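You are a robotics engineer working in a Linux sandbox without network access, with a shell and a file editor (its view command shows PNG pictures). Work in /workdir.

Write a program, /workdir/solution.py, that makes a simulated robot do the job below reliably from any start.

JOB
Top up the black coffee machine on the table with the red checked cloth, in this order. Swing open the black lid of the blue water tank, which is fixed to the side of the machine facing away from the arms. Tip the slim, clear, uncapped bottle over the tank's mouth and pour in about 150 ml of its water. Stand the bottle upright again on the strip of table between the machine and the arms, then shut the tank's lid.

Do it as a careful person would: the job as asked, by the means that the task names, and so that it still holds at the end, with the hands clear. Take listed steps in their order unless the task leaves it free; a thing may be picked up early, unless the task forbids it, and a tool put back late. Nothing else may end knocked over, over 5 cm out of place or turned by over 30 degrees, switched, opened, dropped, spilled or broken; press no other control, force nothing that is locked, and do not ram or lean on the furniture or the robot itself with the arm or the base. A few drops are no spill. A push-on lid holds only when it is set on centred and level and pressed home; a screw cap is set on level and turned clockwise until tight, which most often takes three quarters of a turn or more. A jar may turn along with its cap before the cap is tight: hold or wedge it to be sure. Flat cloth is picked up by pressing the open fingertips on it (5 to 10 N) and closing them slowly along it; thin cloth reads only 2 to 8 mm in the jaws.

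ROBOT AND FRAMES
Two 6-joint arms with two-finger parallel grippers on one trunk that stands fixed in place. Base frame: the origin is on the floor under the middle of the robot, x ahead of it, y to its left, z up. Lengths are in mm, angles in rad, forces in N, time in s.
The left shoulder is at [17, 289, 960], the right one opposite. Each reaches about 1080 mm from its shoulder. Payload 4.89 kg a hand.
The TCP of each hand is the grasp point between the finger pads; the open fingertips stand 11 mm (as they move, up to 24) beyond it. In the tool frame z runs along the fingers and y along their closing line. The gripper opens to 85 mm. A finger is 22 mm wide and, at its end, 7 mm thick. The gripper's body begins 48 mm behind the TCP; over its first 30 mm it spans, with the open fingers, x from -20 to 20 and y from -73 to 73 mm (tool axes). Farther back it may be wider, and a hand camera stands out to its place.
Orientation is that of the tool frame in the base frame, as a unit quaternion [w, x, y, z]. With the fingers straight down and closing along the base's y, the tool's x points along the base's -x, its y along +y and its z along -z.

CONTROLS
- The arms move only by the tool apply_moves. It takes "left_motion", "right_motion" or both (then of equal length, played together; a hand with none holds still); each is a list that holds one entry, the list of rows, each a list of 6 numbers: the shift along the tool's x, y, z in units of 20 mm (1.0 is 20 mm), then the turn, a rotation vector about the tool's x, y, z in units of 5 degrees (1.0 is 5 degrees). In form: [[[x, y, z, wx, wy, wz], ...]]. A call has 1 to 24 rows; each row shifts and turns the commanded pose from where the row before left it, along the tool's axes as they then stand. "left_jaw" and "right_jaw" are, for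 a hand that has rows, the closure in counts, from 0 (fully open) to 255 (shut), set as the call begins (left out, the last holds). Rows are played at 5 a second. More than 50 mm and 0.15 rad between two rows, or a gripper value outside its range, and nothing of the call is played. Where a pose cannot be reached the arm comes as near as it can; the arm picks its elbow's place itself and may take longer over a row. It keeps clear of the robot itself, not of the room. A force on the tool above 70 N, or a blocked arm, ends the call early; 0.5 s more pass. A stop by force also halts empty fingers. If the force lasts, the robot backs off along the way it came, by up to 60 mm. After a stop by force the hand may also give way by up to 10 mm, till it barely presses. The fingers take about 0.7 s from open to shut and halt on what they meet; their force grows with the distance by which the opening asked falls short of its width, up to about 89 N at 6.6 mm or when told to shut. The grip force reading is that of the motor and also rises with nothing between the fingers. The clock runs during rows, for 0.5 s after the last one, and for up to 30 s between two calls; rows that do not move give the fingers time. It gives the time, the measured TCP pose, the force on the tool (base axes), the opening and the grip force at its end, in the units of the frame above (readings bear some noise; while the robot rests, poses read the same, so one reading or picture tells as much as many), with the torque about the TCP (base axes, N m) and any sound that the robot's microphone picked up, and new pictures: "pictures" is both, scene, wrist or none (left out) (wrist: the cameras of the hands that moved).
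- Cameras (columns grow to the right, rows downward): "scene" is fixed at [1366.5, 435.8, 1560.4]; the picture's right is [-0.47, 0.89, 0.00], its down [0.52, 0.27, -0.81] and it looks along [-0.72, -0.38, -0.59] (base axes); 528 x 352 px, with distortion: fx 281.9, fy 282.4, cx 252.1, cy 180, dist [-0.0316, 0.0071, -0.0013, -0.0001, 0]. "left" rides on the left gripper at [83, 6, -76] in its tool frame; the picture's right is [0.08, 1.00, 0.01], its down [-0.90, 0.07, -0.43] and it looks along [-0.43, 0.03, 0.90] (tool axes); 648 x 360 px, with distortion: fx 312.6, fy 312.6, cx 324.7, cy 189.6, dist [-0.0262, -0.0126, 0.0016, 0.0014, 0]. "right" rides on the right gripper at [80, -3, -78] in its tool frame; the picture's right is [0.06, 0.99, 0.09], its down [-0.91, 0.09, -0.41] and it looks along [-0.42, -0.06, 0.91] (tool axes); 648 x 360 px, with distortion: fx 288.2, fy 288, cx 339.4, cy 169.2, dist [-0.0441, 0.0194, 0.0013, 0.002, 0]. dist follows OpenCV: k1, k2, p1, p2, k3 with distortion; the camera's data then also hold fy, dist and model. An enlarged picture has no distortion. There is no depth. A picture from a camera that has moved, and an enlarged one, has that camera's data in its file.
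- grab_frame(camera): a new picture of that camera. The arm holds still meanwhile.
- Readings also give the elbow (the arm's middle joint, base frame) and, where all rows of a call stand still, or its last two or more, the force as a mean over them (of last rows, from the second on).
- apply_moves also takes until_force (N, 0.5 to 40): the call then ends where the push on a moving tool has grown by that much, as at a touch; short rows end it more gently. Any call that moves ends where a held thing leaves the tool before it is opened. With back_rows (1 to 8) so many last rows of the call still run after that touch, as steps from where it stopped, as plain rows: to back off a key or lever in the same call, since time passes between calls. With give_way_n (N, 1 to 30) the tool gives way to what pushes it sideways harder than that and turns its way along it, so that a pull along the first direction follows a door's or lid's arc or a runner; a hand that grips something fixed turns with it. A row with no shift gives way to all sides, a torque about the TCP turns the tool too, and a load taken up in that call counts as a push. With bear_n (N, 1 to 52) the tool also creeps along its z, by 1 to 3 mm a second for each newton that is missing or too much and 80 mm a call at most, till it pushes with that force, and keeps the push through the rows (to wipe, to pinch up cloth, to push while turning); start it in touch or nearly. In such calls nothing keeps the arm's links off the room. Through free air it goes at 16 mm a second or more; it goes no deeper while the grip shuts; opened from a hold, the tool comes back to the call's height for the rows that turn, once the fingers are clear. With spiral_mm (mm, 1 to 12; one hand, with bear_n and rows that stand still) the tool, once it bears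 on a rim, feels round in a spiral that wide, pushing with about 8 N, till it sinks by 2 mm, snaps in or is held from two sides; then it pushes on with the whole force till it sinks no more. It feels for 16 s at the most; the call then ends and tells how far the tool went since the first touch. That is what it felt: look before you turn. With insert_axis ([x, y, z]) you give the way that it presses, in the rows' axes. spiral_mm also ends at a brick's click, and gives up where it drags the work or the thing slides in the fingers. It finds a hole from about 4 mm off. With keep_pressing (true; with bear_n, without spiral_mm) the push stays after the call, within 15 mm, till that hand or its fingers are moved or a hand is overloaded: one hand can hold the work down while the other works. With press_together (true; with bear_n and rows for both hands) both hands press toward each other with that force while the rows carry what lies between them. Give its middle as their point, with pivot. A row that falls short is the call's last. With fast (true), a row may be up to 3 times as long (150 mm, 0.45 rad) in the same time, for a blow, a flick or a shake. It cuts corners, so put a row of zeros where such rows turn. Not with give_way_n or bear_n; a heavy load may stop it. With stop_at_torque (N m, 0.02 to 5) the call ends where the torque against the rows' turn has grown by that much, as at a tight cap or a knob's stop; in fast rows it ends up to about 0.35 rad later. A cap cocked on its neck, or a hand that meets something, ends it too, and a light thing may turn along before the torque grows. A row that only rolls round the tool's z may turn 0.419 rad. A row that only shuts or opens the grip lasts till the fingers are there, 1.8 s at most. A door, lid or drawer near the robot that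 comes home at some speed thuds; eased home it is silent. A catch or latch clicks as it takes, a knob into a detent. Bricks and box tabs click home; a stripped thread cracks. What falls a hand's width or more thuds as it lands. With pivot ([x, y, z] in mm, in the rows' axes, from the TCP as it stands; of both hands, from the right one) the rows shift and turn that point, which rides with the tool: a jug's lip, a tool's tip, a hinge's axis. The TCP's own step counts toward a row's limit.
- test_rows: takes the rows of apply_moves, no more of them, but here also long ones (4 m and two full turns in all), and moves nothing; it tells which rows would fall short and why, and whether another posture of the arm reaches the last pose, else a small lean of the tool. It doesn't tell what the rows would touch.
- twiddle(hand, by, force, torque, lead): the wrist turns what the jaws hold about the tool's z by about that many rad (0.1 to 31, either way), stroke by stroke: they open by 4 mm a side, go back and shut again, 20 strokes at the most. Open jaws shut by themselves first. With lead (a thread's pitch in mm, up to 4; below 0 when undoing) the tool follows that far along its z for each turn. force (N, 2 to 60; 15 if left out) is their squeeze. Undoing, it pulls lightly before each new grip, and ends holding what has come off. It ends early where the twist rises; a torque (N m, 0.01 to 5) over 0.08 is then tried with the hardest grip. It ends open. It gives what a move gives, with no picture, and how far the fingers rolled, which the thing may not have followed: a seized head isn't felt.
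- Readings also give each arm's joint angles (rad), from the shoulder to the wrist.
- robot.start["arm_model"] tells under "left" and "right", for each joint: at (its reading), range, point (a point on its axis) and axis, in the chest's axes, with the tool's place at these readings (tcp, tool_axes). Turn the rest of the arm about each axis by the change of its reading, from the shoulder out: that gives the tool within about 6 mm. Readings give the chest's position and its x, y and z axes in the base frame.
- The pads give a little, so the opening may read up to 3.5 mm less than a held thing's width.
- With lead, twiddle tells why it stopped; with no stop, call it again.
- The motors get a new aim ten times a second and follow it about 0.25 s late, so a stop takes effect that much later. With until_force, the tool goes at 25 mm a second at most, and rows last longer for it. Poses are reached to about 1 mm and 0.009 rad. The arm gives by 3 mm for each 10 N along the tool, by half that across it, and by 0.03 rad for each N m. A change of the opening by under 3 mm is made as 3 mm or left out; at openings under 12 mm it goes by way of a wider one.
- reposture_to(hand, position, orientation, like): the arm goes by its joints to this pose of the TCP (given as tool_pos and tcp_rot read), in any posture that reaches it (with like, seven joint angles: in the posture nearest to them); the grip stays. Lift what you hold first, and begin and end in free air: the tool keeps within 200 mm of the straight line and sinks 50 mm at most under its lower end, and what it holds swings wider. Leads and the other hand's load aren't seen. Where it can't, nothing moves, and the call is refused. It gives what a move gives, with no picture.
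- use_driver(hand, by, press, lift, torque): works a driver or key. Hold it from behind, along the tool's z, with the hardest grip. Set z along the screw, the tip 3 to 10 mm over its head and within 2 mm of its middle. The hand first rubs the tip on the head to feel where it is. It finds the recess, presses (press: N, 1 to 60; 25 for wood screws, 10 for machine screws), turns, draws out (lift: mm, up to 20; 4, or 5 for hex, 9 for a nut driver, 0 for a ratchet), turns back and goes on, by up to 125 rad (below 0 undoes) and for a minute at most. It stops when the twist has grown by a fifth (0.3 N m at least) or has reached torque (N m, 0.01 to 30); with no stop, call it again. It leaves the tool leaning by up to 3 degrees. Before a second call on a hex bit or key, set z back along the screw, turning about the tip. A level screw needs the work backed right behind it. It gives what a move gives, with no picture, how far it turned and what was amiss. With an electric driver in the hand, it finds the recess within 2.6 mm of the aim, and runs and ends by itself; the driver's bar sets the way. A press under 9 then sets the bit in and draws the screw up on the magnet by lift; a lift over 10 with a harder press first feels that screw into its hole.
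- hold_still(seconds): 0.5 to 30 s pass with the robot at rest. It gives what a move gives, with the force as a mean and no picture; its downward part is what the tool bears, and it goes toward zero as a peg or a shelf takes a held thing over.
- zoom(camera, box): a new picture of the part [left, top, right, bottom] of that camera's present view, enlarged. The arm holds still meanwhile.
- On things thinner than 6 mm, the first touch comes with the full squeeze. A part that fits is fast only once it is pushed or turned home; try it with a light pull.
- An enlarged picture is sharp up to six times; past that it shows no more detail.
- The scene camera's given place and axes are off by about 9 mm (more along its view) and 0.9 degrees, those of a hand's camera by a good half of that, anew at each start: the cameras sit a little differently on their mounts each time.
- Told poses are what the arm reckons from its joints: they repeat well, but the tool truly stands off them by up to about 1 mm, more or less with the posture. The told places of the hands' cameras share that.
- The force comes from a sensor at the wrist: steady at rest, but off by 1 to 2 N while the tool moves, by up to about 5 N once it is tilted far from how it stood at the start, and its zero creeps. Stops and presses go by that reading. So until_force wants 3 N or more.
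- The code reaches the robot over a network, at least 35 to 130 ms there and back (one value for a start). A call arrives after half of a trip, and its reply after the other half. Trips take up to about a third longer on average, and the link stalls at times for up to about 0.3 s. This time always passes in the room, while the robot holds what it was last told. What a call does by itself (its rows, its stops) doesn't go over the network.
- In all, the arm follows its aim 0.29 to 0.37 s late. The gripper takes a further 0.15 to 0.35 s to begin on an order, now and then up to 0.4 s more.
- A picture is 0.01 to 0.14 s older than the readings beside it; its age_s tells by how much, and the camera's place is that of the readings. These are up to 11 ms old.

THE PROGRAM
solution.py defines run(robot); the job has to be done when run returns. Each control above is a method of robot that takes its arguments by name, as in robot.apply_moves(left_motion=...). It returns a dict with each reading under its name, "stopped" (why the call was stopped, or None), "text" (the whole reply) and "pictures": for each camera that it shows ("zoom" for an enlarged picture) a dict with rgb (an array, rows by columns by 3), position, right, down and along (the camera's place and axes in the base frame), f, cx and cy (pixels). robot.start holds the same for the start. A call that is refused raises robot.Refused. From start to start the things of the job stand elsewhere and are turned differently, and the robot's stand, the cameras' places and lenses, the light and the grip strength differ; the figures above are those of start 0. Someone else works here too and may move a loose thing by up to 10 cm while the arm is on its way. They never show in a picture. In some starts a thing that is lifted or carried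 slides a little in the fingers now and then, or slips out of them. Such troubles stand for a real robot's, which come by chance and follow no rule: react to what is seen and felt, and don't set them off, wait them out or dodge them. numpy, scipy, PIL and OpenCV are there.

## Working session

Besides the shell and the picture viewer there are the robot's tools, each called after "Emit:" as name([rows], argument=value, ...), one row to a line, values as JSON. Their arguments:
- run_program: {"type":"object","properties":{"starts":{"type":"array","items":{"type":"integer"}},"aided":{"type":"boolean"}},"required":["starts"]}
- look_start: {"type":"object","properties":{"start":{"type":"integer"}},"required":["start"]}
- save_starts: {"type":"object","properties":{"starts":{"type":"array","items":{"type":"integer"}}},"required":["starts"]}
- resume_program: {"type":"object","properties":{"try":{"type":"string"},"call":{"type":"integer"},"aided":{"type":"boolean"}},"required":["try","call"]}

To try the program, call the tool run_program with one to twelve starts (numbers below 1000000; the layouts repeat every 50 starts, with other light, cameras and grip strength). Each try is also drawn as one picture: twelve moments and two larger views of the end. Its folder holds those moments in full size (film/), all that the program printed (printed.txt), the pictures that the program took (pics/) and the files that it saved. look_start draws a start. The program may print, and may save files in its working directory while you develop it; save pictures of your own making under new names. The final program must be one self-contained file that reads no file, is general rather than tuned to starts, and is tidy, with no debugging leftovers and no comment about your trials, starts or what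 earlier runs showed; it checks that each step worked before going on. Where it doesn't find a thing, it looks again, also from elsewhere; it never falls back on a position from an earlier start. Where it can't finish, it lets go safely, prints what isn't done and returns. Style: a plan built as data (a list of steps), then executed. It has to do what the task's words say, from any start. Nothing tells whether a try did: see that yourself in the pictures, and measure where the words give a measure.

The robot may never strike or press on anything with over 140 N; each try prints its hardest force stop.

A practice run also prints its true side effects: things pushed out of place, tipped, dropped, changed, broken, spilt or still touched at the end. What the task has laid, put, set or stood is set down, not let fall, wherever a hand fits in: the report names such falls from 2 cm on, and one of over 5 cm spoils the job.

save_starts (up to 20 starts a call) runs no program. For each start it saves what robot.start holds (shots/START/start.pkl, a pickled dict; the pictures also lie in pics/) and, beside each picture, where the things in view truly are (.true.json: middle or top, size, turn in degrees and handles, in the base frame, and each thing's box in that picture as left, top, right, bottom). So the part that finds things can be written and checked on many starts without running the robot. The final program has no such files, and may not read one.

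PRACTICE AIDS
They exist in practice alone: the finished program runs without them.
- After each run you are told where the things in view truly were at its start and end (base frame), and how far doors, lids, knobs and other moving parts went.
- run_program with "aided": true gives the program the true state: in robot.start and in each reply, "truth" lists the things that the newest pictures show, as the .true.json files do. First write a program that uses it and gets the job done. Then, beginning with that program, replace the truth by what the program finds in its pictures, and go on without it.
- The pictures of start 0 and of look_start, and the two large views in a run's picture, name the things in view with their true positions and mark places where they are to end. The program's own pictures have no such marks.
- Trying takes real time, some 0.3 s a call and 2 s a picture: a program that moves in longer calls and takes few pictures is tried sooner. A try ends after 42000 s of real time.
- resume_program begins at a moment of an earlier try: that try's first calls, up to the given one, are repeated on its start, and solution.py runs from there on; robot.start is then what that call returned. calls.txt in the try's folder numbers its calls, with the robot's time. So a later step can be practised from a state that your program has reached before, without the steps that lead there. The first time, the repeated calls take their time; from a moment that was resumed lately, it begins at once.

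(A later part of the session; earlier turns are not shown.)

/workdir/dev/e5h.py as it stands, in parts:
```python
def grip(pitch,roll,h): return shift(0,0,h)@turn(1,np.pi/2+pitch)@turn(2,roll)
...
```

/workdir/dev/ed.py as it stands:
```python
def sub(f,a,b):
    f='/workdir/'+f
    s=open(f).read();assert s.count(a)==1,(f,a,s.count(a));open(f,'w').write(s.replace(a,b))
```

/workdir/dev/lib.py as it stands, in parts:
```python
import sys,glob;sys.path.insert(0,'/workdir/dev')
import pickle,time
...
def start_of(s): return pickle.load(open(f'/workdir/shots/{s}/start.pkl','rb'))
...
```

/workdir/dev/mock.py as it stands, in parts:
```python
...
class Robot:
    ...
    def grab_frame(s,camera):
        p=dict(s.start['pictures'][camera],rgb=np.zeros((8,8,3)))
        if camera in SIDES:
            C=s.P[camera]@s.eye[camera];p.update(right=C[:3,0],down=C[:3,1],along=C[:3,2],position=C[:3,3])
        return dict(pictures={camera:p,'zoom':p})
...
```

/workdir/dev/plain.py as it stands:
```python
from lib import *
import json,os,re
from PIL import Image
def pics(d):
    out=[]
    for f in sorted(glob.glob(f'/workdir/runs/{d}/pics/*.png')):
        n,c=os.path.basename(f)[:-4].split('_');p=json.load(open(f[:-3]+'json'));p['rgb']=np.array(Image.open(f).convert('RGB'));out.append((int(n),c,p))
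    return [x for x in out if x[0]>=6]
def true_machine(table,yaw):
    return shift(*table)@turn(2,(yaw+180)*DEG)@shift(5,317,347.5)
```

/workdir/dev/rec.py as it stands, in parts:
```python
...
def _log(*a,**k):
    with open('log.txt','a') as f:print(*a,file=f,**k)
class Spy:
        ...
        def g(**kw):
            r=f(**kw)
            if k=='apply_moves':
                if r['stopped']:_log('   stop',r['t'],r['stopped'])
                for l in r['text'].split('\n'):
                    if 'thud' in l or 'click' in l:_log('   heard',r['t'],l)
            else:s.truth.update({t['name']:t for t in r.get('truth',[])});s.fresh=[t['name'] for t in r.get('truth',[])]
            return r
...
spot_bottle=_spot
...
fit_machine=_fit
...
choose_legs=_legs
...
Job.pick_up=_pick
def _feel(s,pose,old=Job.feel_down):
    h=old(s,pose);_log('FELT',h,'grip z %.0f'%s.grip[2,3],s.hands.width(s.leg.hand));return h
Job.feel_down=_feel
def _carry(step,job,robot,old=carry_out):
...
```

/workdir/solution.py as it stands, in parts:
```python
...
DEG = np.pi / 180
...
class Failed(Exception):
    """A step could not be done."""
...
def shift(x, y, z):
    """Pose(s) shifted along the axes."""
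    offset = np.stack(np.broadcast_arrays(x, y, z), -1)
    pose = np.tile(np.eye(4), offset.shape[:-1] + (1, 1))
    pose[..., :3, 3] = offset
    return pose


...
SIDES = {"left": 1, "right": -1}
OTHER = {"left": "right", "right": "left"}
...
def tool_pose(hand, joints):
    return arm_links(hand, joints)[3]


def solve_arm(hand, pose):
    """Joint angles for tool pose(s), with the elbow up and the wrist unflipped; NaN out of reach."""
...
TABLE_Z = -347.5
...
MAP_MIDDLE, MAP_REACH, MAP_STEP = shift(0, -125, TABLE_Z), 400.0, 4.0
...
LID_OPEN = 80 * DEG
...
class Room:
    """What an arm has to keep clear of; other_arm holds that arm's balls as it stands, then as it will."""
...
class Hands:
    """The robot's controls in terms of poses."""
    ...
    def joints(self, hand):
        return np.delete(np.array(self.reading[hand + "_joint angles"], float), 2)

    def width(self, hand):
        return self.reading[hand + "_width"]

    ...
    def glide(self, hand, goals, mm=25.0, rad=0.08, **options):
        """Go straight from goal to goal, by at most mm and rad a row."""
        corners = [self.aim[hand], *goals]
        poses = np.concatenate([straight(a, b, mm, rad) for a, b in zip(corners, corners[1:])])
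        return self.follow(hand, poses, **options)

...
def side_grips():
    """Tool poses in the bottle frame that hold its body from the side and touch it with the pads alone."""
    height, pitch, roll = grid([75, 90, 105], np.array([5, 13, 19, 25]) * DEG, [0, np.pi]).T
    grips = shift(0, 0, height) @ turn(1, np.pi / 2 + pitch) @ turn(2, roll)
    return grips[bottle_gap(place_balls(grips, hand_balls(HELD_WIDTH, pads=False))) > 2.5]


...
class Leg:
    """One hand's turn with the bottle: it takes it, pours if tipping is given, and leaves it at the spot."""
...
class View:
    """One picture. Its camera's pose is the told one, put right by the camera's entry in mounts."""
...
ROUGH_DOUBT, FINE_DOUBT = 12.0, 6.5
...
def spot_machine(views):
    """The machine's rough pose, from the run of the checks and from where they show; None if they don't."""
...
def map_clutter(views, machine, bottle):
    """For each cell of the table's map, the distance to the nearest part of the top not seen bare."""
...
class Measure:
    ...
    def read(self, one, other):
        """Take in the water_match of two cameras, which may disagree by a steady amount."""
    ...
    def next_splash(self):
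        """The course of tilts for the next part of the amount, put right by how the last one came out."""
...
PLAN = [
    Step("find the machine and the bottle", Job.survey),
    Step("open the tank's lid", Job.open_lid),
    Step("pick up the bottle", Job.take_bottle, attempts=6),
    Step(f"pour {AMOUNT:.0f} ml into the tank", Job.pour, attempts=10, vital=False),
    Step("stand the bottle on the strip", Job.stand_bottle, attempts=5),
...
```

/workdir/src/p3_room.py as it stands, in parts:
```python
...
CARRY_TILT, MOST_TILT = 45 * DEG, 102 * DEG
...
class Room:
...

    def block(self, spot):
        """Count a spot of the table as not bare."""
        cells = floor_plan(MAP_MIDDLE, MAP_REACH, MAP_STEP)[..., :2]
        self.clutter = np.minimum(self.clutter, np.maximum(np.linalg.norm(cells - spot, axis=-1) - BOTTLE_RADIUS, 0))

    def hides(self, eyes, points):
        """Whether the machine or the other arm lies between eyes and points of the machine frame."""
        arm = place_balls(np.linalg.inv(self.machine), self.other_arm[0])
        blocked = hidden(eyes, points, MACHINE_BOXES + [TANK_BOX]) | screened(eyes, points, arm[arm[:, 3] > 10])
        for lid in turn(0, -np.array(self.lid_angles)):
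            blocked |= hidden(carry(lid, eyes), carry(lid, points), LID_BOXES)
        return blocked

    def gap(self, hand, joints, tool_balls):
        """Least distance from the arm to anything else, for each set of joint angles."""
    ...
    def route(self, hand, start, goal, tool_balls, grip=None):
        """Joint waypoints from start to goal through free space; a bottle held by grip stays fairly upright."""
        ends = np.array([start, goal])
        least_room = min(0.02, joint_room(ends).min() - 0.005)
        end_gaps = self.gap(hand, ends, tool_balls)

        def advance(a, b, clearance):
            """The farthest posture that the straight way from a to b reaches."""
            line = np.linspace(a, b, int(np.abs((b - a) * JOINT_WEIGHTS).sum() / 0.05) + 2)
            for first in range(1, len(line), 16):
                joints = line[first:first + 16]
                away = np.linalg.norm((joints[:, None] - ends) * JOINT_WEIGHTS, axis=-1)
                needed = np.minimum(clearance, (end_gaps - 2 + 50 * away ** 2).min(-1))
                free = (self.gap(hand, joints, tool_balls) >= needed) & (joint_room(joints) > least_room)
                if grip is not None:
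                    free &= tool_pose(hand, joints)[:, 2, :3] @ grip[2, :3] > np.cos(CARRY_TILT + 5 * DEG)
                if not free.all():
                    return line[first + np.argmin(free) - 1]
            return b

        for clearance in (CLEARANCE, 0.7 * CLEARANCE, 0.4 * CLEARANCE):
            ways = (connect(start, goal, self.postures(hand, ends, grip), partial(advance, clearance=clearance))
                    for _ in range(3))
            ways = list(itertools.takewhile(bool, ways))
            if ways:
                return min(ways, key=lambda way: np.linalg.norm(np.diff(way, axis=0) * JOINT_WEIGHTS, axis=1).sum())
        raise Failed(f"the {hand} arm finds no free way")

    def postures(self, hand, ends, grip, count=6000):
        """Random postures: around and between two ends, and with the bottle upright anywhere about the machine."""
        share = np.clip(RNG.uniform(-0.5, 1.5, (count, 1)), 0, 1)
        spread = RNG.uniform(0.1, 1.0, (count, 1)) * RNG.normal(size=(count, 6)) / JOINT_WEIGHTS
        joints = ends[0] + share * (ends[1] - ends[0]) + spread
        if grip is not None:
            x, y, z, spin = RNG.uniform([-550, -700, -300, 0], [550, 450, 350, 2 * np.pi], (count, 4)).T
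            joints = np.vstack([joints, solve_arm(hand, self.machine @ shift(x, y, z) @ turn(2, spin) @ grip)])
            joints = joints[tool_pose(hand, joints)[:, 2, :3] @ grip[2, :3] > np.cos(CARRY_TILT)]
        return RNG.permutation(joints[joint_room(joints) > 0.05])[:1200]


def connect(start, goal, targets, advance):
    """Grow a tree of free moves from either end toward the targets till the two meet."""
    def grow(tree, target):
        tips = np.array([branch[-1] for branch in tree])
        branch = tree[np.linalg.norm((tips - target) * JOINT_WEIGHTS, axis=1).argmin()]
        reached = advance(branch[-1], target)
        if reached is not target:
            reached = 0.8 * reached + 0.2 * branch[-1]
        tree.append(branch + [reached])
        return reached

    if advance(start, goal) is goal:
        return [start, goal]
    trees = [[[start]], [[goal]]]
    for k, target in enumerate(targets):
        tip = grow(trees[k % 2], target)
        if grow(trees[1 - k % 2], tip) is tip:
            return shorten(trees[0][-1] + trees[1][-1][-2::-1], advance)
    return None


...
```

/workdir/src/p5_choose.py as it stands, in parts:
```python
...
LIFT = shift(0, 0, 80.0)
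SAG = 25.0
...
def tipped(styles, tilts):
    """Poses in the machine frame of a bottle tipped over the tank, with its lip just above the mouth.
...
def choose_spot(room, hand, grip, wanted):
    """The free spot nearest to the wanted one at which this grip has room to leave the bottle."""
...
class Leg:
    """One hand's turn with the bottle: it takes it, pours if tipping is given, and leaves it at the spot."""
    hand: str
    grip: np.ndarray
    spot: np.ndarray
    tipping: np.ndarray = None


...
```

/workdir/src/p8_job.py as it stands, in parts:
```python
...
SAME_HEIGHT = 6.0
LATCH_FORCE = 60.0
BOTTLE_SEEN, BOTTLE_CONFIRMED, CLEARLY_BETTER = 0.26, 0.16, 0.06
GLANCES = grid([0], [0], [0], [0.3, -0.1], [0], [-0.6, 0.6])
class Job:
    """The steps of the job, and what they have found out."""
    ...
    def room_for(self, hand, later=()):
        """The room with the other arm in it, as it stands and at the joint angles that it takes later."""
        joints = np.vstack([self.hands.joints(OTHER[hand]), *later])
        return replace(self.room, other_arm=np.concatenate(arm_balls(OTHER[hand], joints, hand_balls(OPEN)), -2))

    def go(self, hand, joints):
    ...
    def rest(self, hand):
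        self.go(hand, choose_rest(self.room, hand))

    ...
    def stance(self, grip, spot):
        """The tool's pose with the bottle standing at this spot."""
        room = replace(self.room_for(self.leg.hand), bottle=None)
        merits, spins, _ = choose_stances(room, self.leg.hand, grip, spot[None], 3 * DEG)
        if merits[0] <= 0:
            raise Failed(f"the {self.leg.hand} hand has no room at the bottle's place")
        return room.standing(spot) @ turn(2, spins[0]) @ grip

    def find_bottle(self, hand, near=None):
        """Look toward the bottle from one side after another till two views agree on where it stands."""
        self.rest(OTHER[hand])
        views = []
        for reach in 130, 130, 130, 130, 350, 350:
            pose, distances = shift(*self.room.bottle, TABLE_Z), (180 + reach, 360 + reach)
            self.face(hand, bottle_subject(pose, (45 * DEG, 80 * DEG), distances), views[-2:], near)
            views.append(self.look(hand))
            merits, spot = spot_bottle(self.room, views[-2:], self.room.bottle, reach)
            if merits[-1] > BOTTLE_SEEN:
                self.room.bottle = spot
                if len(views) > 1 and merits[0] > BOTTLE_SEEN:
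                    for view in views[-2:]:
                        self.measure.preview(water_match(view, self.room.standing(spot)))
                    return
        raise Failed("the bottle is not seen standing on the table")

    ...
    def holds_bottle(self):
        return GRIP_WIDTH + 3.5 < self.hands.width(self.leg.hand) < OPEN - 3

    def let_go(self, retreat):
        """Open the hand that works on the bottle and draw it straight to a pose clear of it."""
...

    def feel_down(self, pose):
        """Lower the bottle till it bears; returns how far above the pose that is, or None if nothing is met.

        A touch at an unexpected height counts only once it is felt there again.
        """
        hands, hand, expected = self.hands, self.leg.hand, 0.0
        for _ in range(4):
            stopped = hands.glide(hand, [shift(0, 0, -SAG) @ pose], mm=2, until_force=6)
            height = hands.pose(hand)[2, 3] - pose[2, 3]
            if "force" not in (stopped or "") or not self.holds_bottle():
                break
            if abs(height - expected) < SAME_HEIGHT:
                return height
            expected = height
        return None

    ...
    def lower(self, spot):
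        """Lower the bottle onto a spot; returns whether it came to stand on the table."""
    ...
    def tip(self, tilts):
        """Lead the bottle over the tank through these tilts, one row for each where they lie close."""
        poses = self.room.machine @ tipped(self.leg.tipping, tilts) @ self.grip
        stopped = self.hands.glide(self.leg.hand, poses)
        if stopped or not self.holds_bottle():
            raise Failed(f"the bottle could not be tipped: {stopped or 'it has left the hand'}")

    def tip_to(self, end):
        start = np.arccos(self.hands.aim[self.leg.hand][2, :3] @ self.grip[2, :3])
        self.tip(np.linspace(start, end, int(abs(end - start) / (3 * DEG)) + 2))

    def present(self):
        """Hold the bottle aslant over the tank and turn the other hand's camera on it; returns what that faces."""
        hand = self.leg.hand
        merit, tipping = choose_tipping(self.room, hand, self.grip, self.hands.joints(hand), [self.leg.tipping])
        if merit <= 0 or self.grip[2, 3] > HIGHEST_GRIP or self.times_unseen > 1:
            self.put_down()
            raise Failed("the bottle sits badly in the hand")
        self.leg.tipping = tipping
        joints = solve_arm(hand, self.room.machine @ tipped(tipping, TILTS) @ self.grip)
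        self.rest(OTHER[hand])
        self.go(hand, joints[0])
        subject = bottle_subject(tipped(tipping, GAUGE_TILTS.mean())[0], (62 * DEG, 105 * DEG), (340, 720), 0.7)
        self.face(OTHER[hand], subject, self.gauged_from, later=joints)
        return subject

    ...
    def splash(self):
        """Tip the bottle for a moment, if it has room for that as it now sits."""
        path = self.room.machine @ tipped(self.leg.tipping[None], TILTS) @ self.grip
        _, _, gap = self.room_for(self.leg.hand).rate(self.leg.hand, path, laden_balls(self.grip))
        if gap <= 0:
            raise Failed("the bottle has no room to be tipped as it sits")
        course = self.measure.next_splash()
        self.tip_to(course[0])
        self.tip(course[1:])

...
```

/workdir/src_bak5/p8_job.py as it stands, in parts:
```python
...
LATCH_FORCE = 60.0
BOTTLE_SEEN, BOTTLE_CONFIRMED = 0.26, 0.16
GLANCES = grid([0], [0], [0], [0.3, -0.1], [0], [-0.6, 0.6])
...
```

View /tmp/a1.png

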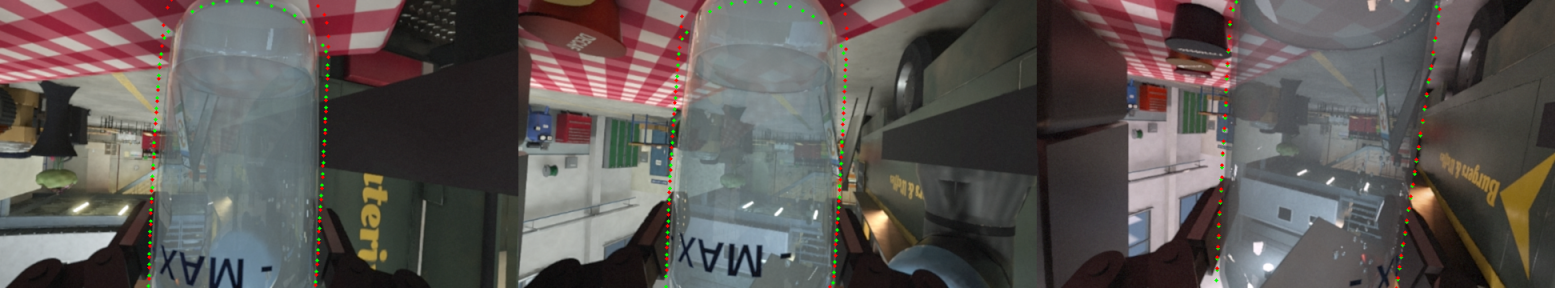

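```bash
cd /workdir && python - <<'EOF'
import sys;sys.path.insert(0,'/workdir/dev')
from ed import sub
J='src/p8_job.py';R='src/p3_room.py'
s=open(J).read();a=s.index('    def feel_down(self, pose):');b=s.index('        self.room.bottle = spot\n        self.let_go(self.hands.aim')
s=s[:a]+'''    def lower(self, pose):
        """Lower the bottle till it bears: at this pose or, if it has slid in the hand, where that is felt twice."""
        hands, hand, expected = self.hands, self.leg.hand, pose[2, 3]
        for way in [LIFT @ pose], [], [], []:
            stopped = hands.glide(hand, [*way, shift(0, 0, -SAG) @ pose], mm=2, until_force=6)
            if not self.holds_bottle():
                raise Failed("the bottle did not stay in the hand")
            if "force" not in (stopped or ""):
                self.grip = shift(0, 0, -0.7 * SAG) @ self.grip
                break
            if abs(hands.pose(hand)[2, 3] - expected) < SAME_HEIGHT:
                return
            expected = hands.pose(hand)[2, 3]
        hands.glide(hand, [LIFT @ pose], mm=5)
        raise Failed("the bottle was not felt to meet the table")

    def put_down(self):
        """Stand the bottle on a bare spot of the table, let go and see that it stands."""
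        hand = self.leg.hand
        self.rest(OTHER[hand])
        spot = choose_spot(self.room_for(hand), hand, self.grip, self.leg.spot)
        pose = self.stance(self.grip, spot)
        self.go(hand, solve_arm(hand, LIFT @ pose))
        self.lower(pose)
'''+s[b:];open(J,'w').write(s)
sub(J,'BOTTLE_SEEN, BOTTLE_CONFIRMED, CLEARLY_BETTER = 0.26, 0.16, 0.06','BOTTLE_SEEN, BOTTLE_CONFIRMED = 0.26, 0.16')
sub(J,'''        poses = self.room.machine @ tipped(self.leg.tipping, tilts) @ self.grip
''','''        poses = self.room.machine @ tipped(self.leg.tipping, tilts) @ self.leg.grip
''')
sub(J,'''[2, :3] @ self.grip[2, :3])
        self.tip(''','''[2, :3] @ self.leg.grip[2, :3])
        self.tip(''')
sub(J,'''        self.leg.tipping = tipping
''','''        self.leg.grip, self.leg.tipping = self.grip, tipping
''')
sub(J,'''        course = self.measure.next_splash()
''','''        self.leg.grip = self.grip
        course = self.measure.next_splash()
''')
s=open(R).read();a=s.index('    def block(self, spot):');b=s.index('    def hides(');open(R,'w').write(s[:a]+s[b:])
sub(R,'''        end_gaps = self.gap(hand, ends, tool_balls)

''','''        end_gaps = self.gap(hand, ends, tool_balls)
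        most_tilt = None if grip is None else max(CARRY_TILT, held_tilt(hand, start, grip)) + 5 * DEG

''')
sub(R,'''free &= tool_pose(hand, joints)[:, 2, :3] @ grip[2, :3] > np.cos(CARRY_TILT + 5 * DEG)''','''free &= held_tilt(hand, joints, grip) < most_tilt''')
sub(R,'''joints = joints[tool_pose(hand, joints)[:, 2, :3] @ grip[2, :3] > np.cos(CARRY_TILT)]''','''joints = joints[held_tilt(hand, joints, grip) < CARRY_TILT]''')
sub(R,'''def connect(start''','''def held_tilt(hand, joints, grip):
    """How far a bottle that is held by this grip leans at these joint angles."""
    return np.arccos(np.clip(tool_pose(hand, joints)[..., 2, :3] @ grip[2, :3], -1, 1))


def connect(start''')
sub('src/p5_choose.py','''    """One hand's turn with the bottle: it takes it, pours if tipping is given, and leaves it at the spot."""''','''    """One hand's turn with the bottle: it takes it, pours if tipping is given, and leaves it at the spot.

    grip is the one for which its moves were last found to have room.
    """''')
sub('dev/rec.py','''def _feel(s,pose,old=Job.feel_down):
    h=old(s,pose);_log('FELT',h,'grip z %.0f'%s.grip[2,3],s.hands.width(s.leg.hand));return h
Job.feel_down=_feel''','''def _feel(s,pose,old=Job.lower):
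    old(s,pose);_log('FELT %.1f'%(s.hands.pose(s.leg.hand)-pose)[2,3],'grip z %.0f'%s.grip[2,3],s.hands.width(s.leg.hand))
Job.lower=_feel''')
EOF
cat src/p*.py > solution.py; awk 'length>120' solution.py; python -m pyflakes solution.py 2>/dev/null; cd dev; export OMP_NUM_THREADS=1 OPENBLAS_NUM_THREADS=1; (SLIP=1 timeout 560 python mock.py 60 1 13 > /tmp/w1.txt 2>&1 & timeout 560 python mock.py 19 25 27 > /tmp/w2.txt 2>&1; wait); cat /tmp/w1.txt /tmp/w2.txt
```

```text
60 44s 1256 slid-5 | did not stay . has slid . sits badly . ok 
1 61s 1771 slid25 | did not stay . has slid . sits badly . ok 
13 67s 1748 slid44 | left the tool. has slid . sits badly . ok 
19 31s 918  | ok 
25 30s 1243  | ok 
27 31s 1025  | ok 
```

```bash
cd /workdir/dev && export OMP_NUM_THREADS=1 OPENBLAS_NUM_THREADS=1 && cp -r ../src ../src_bak6 && cat > shim.py <<'EOF'
"""python shim.py RUN PICNO STEP OUT: a program that goes on at PLAN[STEP] holding the bottle gripped after picture PICNO."""
from plain import *
import base64,zlib
d,no,step=sys.argv[1],int(sys.argv[2]),int(sys.argv[3]);P=pics(d);mo={c:np.zeros(6) for c in('scene','left','right')}
V=[View(c,p,mo) for n,c,p in P[:11]];m=spot_machine(V[:3]);m,w=fit_machine(V[:3],m,ROUGH_DOUBT);m,w=fit_machine(V,m)
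room=Room(m,(LID_OPEN,));_,b=spot_bottle(room,V[3:],MAP_MIDDLE[:2,3],250);room.clutter=map_clutter(V,m,b);room.bottle=b
class Rb:start=start_of(int(d.split('start')[1]))
_,hand,p=[x for x in P if x[0]==no][0];eye=np.linalg.inv(Hands(Rb).pose(hand))@View(hand,Rb.start['pictures'][hand],mo).told
t=View(hand,p,mo).told@np.linalg.inv(eye)@shift(0,0,50);t[2,3]-=m[2,3]+TABLE_Z;G=side_grips();g=G[np.linalg.norm((G[:,2]-t[2])*[50,50,50,1],axis=1).argmin()]
L=choose_legs(room,True)[0];print(hand,g[2],L.hand,L.spot)
blob=base64.b64encode(zlib.compress(pickle.dumps((m,mo,room.clutter.astype(np.float32),hand,g,L.spot,L.tipping)))).decode()
src=''.join(open(f).read() for f in sorted(glob.glob('/workdir/src/p*.py')))
open(sys.argv[4],'w').write(src+open('/workdir/dev/rec.py').read()+f'''
import base64,zlib
def _init(s,robot,old=Job.__init__):
    _log(robot.start['stopped']);old(s,robot);m,mo,cl,hand,g,spot,tip=pickle.loads(zlib.decompress(base64.b64decode("{blob}")))
    s.room=Room(m,(LID_OPEN,),None,cl.astype(float));s.mounts.update(mo);s.grip=g;s.leg=Leg(hand,g,spot,tip)
Job.__init__=_init
del PLAN[:{step}]
''')
EOF
python shim.py 028_start519 147 3 ../solution.py; for s in 527 601; do ls ../runs/028_start$s/pics | grep png | sed -n 17,26p | tr '\n' ' '; echo; grep -n "" ../runs/028_start$s/calls.txt | awk '/grab_frame/{n++} n>=17&&n<18' | grep -v test_rows | sed 's/^[0-9]*://;s/ s apply_moves//' | tr '\n' ';'; echo; done
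```

```text
left [ 0.95  0.   -0.33 75.  ] left [-120. -317.]
147_right.png 151_right.png 156_right.png 160_right.png 175_right.png 179_right.png 184_right.png 188_right.png 192_right.png 197_right.png 
135 212.5 s grab_frame;137 215.8;138 217.5;140 222.4;142 229.0;143 230.7;145 244.5;146 245.6 s hold_still;
139_left.png 144_left.png 150_left.png 155_left.png 173_left.png 180_left.png 189_left.png 193_left.png 220_left.png 228_right.png 
131 202.9 s grab_frame;133 206.4;134 208.3;136 212.4;138 214.8;139 216.5;141 227.6;143 229.1;145 233.0;146 234.0 s hold_still;
```

Emit:
resume_program(try="028_start519", call=138, aided=true)

```text
start 519: the program crashed; ended at 241 s after 20 calls; force stops 0; side effects: soda bottle tipped; soda bottle is still touched; picture: runs/036_start519/film.png
truly, at the start (base frame, mm): water tank lid middle [840.0, 88.0, 1066.0], turned to 14.5 degrees (shut 0.0, open 80.0); soda bottle middle [405.0, 31.0, 808.0], turned -23.0 degrees; coffee machine water tank middle [836.0, 84.0, 914.0], turned -138.0 degrees; coffee table top [538.0, -137.0, 710.0], turned 132.0 degrees; paper cup middle [703.0, 60.0, 1225.0], turned 95.0 degrees; paper cup middle [703.0, 60.0, 1191.0], turned 95.0 degrees; paper cup middle [625.0, -10.0, 1122.0], turned 95.0 degrees; paper cup middle [703.0, 60.0, 1156.0], turned 95.0 degrees; capsule flap middle [622.0, 104.0, 1020.0], turned to -0.0 degrees (shut 0.0, open 85.0); paper cup middle [703.0, 60.0, 1122.0], turned 95.0 degrees; sugar sachet middle [678.0, -94.0, 1139.0], turned -44.0 degrees; wooden stirrer middle [685.0, -98.0, 1143.0], turned -47.0 degrees; sugar sachet middle [680.0, -96.0, 1133.0], turned -49.0 degrees; small coffee button middle [585.0, 4.0, 1021.0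], slid to -0.0 (shut 0.0, open 4.0); wooden stirrer middle [693.0, -90.0, 1143.0], turned -48.0 degrees; sugar sachet middle [686.0, -103.0, 1127.0], turned -46.0 degrees
truly, at the end (base frame, mm): water tank lid middle [810.0, 60.0, 1114.0], turned to 80.0 degrees (shut 0.0, open 80.0); soda bottle middle [942.0, 177.0, 1109.0], turned 45.0 degrees; coffee machine water tank middle [836.0, 84.0, 914.0], turned -138.0 degrees; coffee table top [538.0, -137.0, 710.0], turned 132.0 degrees; capsule flap middle [622.0, 104.0, 1020.0], turned to -0.0 degrees (shut 0.0, open 85.0); paper cup middle [625.0, -10.0, 1122.0], turned 95.0 degrees; small coffee button middle [585.0, 4.0, 1021.0], slid to -0.0 (shut 0.0, open 4.0); paper cup middle [703.0, 60.0, 1122.0], turned 95.0 degrees; paper cup middle [703.0, 60.0, 1156.0], turned 95.0 degrees; paper cup middle [703.0, 60.0, 1191.0], turned 95.0 degrees; large coffee button middle [585.0, 4.0, 981.0], slid to -0.0 (shut 0.0, open 4.0); paper cup middle [703.0, 60.0, 1225.0], turned 95.0 degrees; paper cup middle [758.0, 7.0, 1122.0], turned 95.0 degrees; paper cup middle [758.0, 7.0, 1156.0], turned 95.0 degrees; paper cup middle [758.0, 7.0, 1191.0], turned 95.0 degrees; hot water button middle [585.0, 4.0, 941.0], slid to -0.0 (shut 0.0, open 4.0)
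truly, parts that move: water tank lid turns from 0 (shut) to 80 (open) degrees: 14.5 at the start, 14.5 to 80 on the way, 80 at the end; capsule flap turns from 0 (shut) to 85 (open) degrees: -0 at the start, -0 to -0 on the way, -0 at the end; small coffee button slides from 0 (shut) to 4 (open) mm: -0 at the start, -0 to -0 on the way, -0 at the end; large coffee button slides from 0 (shut) to 4 (open) mm: -0 at the start, -0 to -0 on the way, -0 at the end; coffee machine power switch turns from 0 (shut) to 90 (open) degrees: 90 at the start, 90 to 90 on the way, 90 at the end; hot water button slides from 0 (shut) to 4 (open) mm: -0 at the start, -0 to -0 on the way, -0 at the end; used capsule drawer slides from 0 (shut) to 100 (open) mm: 0 at the start, 0 to 0 on the way, 0 at the end
Traceback (most recent call last):
  File "solution.py", line 1671, in run
    old(Spy(robot))
    ~~~^^^^^^^^^^^^
  File "solution.py", line 1585, in run
    if not carry_out(step, job, robot):
           ~~~~~~~~~^^^^^^^^^^^^^^^^^^
  File "solution.py", line 1665, in _carry
    t=time.time();ok=old(step,job,robot);_log('--',step.name,ok,round(time.time()-t),job.hands.reading['t'],flush=True)
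                     ~~~^^^^^^^^^^^^^^^^
  File "solution.py", line 1575, in carry_out
    step.action(job)
    ~~~~~~~~~~~^^^^^
  File "solution.py", line 1519, in pour
    self.gauge(subject)
    ~~~~~~~~~~^^^^^^^^^
  File "solution.py", line 1488, in gauge
    sightings += [(view, self.hands.pose(hand)) for view in (self.look(hand), self.look(OTHER[hand], subject))]
                                                                              ~~~~~~~~~^^^^^^^^^^^^^^^^^^^^^^
  File "solution.py", line 1620, in _look
    v=old(s,camera,at);f=sys._getframe(1)
  File "solution.py", line 1203, in look
    return View(camera, self.hands.look_closer(camera, 270 / np.linalg.norm(away)), self.mounts)
                        ~~~~~~~~~~~~~~~~~~~~~~^^^^^^^^^^^^^^^^^^^^^^^^^^^^^^^^^^^^
  File "solution.py", line 1619, in <lambda>
    h.look=lambda *x:pic.append(a(h,*x)) or pic[-1];h.look_closer=lambda *x:pic.append(b(h,*x)) or pic[-1]
                                                                                       ~^^^^^^
  File "solution.py", line 475, in look_closer
    first = self.robot.start["pictures"][camera]
            ~~~~~~~~~~~~~~~~~~~~~~~~~~~~^^^^^^^^
KeyError: 'right'
```

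```bash
cd /workdir/dev && export OMP_NUM_THREADS=1 OPENBLAS_NUM_THREADS=1 && python - <<'EOF'
from ed import sub
sub('dev/shim.py',"_log(robot.start['stopped']);old","_log(robot.start['stopped']);robot.start['pictures']={{c:robot.grab_frame(camera=c)['pictures'][c] for c in SIDES}};old")
EOF
python shim.py 028_start519 147 3 ../solution.py; python shim.py 028_start527 160 3 /tmp/s527.py; python shim.py 028_start601 155 2 /tmp/s601.py; echo "del PLAN[1:]" >> /tmp/s601.py
```

```text
left [ 0.95  0.   -0.33 75.  ] left [-120. -317.]
right [ 0.95  0.   -0.33 75.  ] right [-167.16 -306.24]
left [ 0.95  0.   -0.33 75.  ] left [ 205. -339.]
```

Emit:
resume_program(try="028_start519", call=138, aided=true)

```text
start 519: the program ran to its end; ended at 623 s after 274 calls; force stops 0; side effects: none; picture: runs/037_start519/film.png
truly, at the start (base frame, mm): water tank lid middle [840.0, 88.0, 1066.0], turned to 14.5 degrees (shut 0.0, open 80.0); soda bottle middle [405.0, 31.0, 808.0], turned -23.0 degrees; coffee machine water tank middle [836.0, 84.0, 914.0], turned -138.0 degrees; coffee table top [538.0, -137.0, 710.0], turned 132.0 degrees; paper cup middle [703.0, 60.0, 1225.0], turned 95.0 degrees; paper cup middle [703.0, 60.0, 1191.0], turned 95.0 degrees; paper cup middle [625.0, -10.0, 1122.0], turned 95.0 degrees; paper cup middle [703.0, 60.0, 1156.0], turned 95.0 degrees; capsule flap middle [622.0, 104.0, 1020.0], turned to -0.0 degrees (shut 0.0, open 85.0); paper cup middle [703.0, 60.0, 1122.0], turned 95.0 degrees; sugar sachet middle [678.0, -94.0, 1139.0], turned -44.0 degrees; wooden stirrer middle [685.0, -98.0, 1143.0], turned -47.0 degrees; sugar sachet middle [680.0, -96.0, 1133.0], turned -49.0 degrees; small coffee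 button middle [585.0, 4.0, 1021.0], slid to -0.0 (shut 0.0, open 4.0); wooden stirrer middle [693.0, -90.0, 1143.0], turned -48.0 degrees; sugar sachet middle [686.0, -103.0, 1127.0], turned -46.0 degrees
truly, at the end (base frame, mm): water tank lid middle [840.0, 88.0, 1051.0], turned to -0.0 degrees (shut 0.0, open 80.0); soda bottle middle [504.0, -95.0, 808.0], turned 0.0 degrees; coffee machine water tank middle [836.0, 84.0, 914.0], turned -138.0 degrees; coffee table top [538.0, -137.0, 710.0], turned 132.0 degrees
truly, parts that move: water tank lid turns from 0 (shut) to 80 (open) degrees: 14.5 at the start, -0 to 80 on the way, -0 at the end; capsule flap turns from 0 (shut) to 85 (open) degrees: -0 at the start, -0 to -0 on the way, -0 at the end; small coffee button slides from 0 (shut) to 4 (open) mm: -0 at the start, -0 to -0 on the way, -0 at the end; coffee machine power switch turns from 0 (shut) to 90 (open) degrees: 90 at the start, 90 to 90 on the way, 90 at the end; hot water button slides from 0 (shut) to 4 (open) mm: -0 at the start, -0 to -0 on the way, -0 at the end; used capsule drawer slides from 0 (shut) to 100 (open) mm: 0 at the start, 0 to 0 on the way, 0 at the end; large coffee button slides from 0 (shut) to 4 (open) mm: -0 at the start, -0 to -0 on the way, -0 at the end
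Could not pour 150 ml into the tank: the bottle has slid in the hand.
Could not pour 150 ml into the tank: the bottle sits badly in the hand.
Poured 162 ml.
The job is done.
```

```bash
cd /workdir; d=$(ls -d runs/03*_start519 | tail -1); grep -h " grip 0\|FELT\|leg\|WATER\|thud\|left the" $d/log.txt | sed 's/first.*\]//' | cut -c1-125; cp /tmp/s527.py solution.py
```

```text
5 grip 0.21 slide [ 53.26   0.01 -22.32  -0.16 -19.2   -0.96] err [ 2.63  1.12 -5.46  1.98]  77.2
FELT 13.6 grip z 133 75.9
leg left [-0.91  0.   -0.42 90.  ] [ -70. -317.] [-1.47  0.32  1.11  0.13]
18 grip 0.32 slide [-0.51 -1.12 -4.24  0.03  3.8  -0.08] err [-0.67 -0.61  1.44  0.66]  75.9
WATER [286. 280.] [0.05 0.09] left 282.0 poured 0.0 tilt 0.0 extra 0.0
24 grip 0.29 slide [ 0.11 -0.08  0.04 -0.04 -0.    0.07] err [-0.39 -0.99  0.76  1.17]  75.9
WATER [198. 199.] [0.06 0.06] left 199.0 poured 83.0 tilt 89.1 extra 0.0
30 grip 0.31 slide [-0.8   1.2  -0.32 -0.12  2.29  0.22] err [ 1.64  0.48  0.04 -0.24]  75.9
WATER [171. 168.] [0.06 0.06] left 169.0 poured 113.0 tilt 93.1 extra -1.3
36 grip 0.32 slide [-0.94  0.23  0.31  0.    0.04 -0.01] err [ 1.71  0.27  0.01 -0.12]  75.9
WATER [125. 115.] [0.05 0.06] left 120.0 poured 162.0 tilt 94.0 extra 0.4
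FELT 8.0 grip z 94 75.9
```

Emit:
resume_program(try="028_start527", call=142, aided=true)

```text
start 527: the program ran to its end; ended at 545 s after 209 calls; force stops 0; side effects: none; picture: runs/038_start527/film.png
truly, at the start (base frame, mm): water tank lid middle [657.0, 145.0, 1073.0], turned to 8.1 degrees (shut 0.0, open 80.0); soda bottle middle [671.0, -271.0, 822.0], turned 22.0 degrees; coffee machine water tank middle [660.0, 140.0, 928.0], turned -60.0 degrees; coffee table top [816.0, -198.0, 725.0], turned -150.0 degrees; paper cup middle [657.0, 4.0, 1239.0], turned 173.0 degrees; paper cup middle [657.0, 4.0, 1205.0], turned 173.0 degrees; paper cup middle [657.0, 4.0, 1170.0], turned 173.0 degrees; capsule flap middle [597.0, -66.0, 1034.0], turned to -0.0 degrees (shut 0.0, open 85.0); paper cup middle [657.0, 4.0, 1136.0], turned 173.0 degrees; paper cup middle [720.0, 48.0, 1239.0], turned 173.0 degrees; paper cup middle [720.0, 48.0, 1205.0], turned 173.0 degrees; paper cup middle [720.0, 48.0, 1170.0], turned 173.0 degrees; paper cup middle [710.0, -86.0, 1136.0], turned 173.0 degrees; paper cup middle [720.0, 48.0, 1136.0], turned 173.0 degrees; small coffee button middle [688.0, -123.0, 1035.0], slid to -0.0 (shut 0.0, open 4.0); large coffee button middle [688.0, -123.0, 995.0], slid to -0.0 (shut 0.0, open 4.0)
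truly, at the end (base frame, mm): water tank lid middle [658.0, 144.0, 1065.0], turned to 0.0 degrees (shut 0.0, open 80.0); soda bottle middle [676.0, -288.0, 822.0], turned 35.0 degrees; coffee machine water tank middle [660.0, 140.0, 928.0], turned -60.0 degrees; coffee table top [816.0, -198.0, 725.0], turned -150.0 degrees
truly, parts that move: water tank lid turns from 0 (shut) to 80 (open) degrees: 8.1 at the start, 0 to 80 on the way, 0 at the end; capsule flap turns from 0 (shut) to 85 (open) degrees: -0 at the start, -0 to -0 on the way, -0 at the end; small coffee button slides from 0 (shut) to 4 (open) mm: -0 at the start, -0 to -0 on the way, -0 at the end; large coffee button slides from 0 (shut) to 4 (open) mm: -0 at the start, -0 to -0 on the way, -0 at the end; hot water button slides from 0 (shut) to 4 (open) mm: -0 at the start, -0 to -0 on the way, -0 at the end; coffee machine power switch turns from 0 (shut) to 90 (open) degrees: 90 at the start, 90 to 90 on the way, 90 at the end; used capsule drawer slides from 0 (shut) to 100 (open) mm: 0 at the start, 0 to 0 on the way, 0 at the end
Could not pour 150 ml into the tank: the bottle has been moved.
Poured 150 ml.
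The job is done.
```

```bash
cd /workdir && head -3 runs/038_start527/log.txt | cut -c1-150; cat src/p*.py > solution.py; awk 'length>120' solution.py; python -c "import solution; print([s.name for s in solution.PLAN])"; rm -rf __pycache__; diff -r src src_bak6 && echo same
```

```text
stopped in row 8 (right hand): the held thing left the tool; the commanded pose is now the measured one
resting [1.47 3.04 0.05]
jaw 85.1 0.4 [1.44 3.22 0.29]
['find the machine and the bottle', "open the tank's lid", 'pick up the bottle', 'pour 150 ml into the tank', 'stand the bottle on the strip', "shut the tank's lid", 'move the hands clear']
same
```

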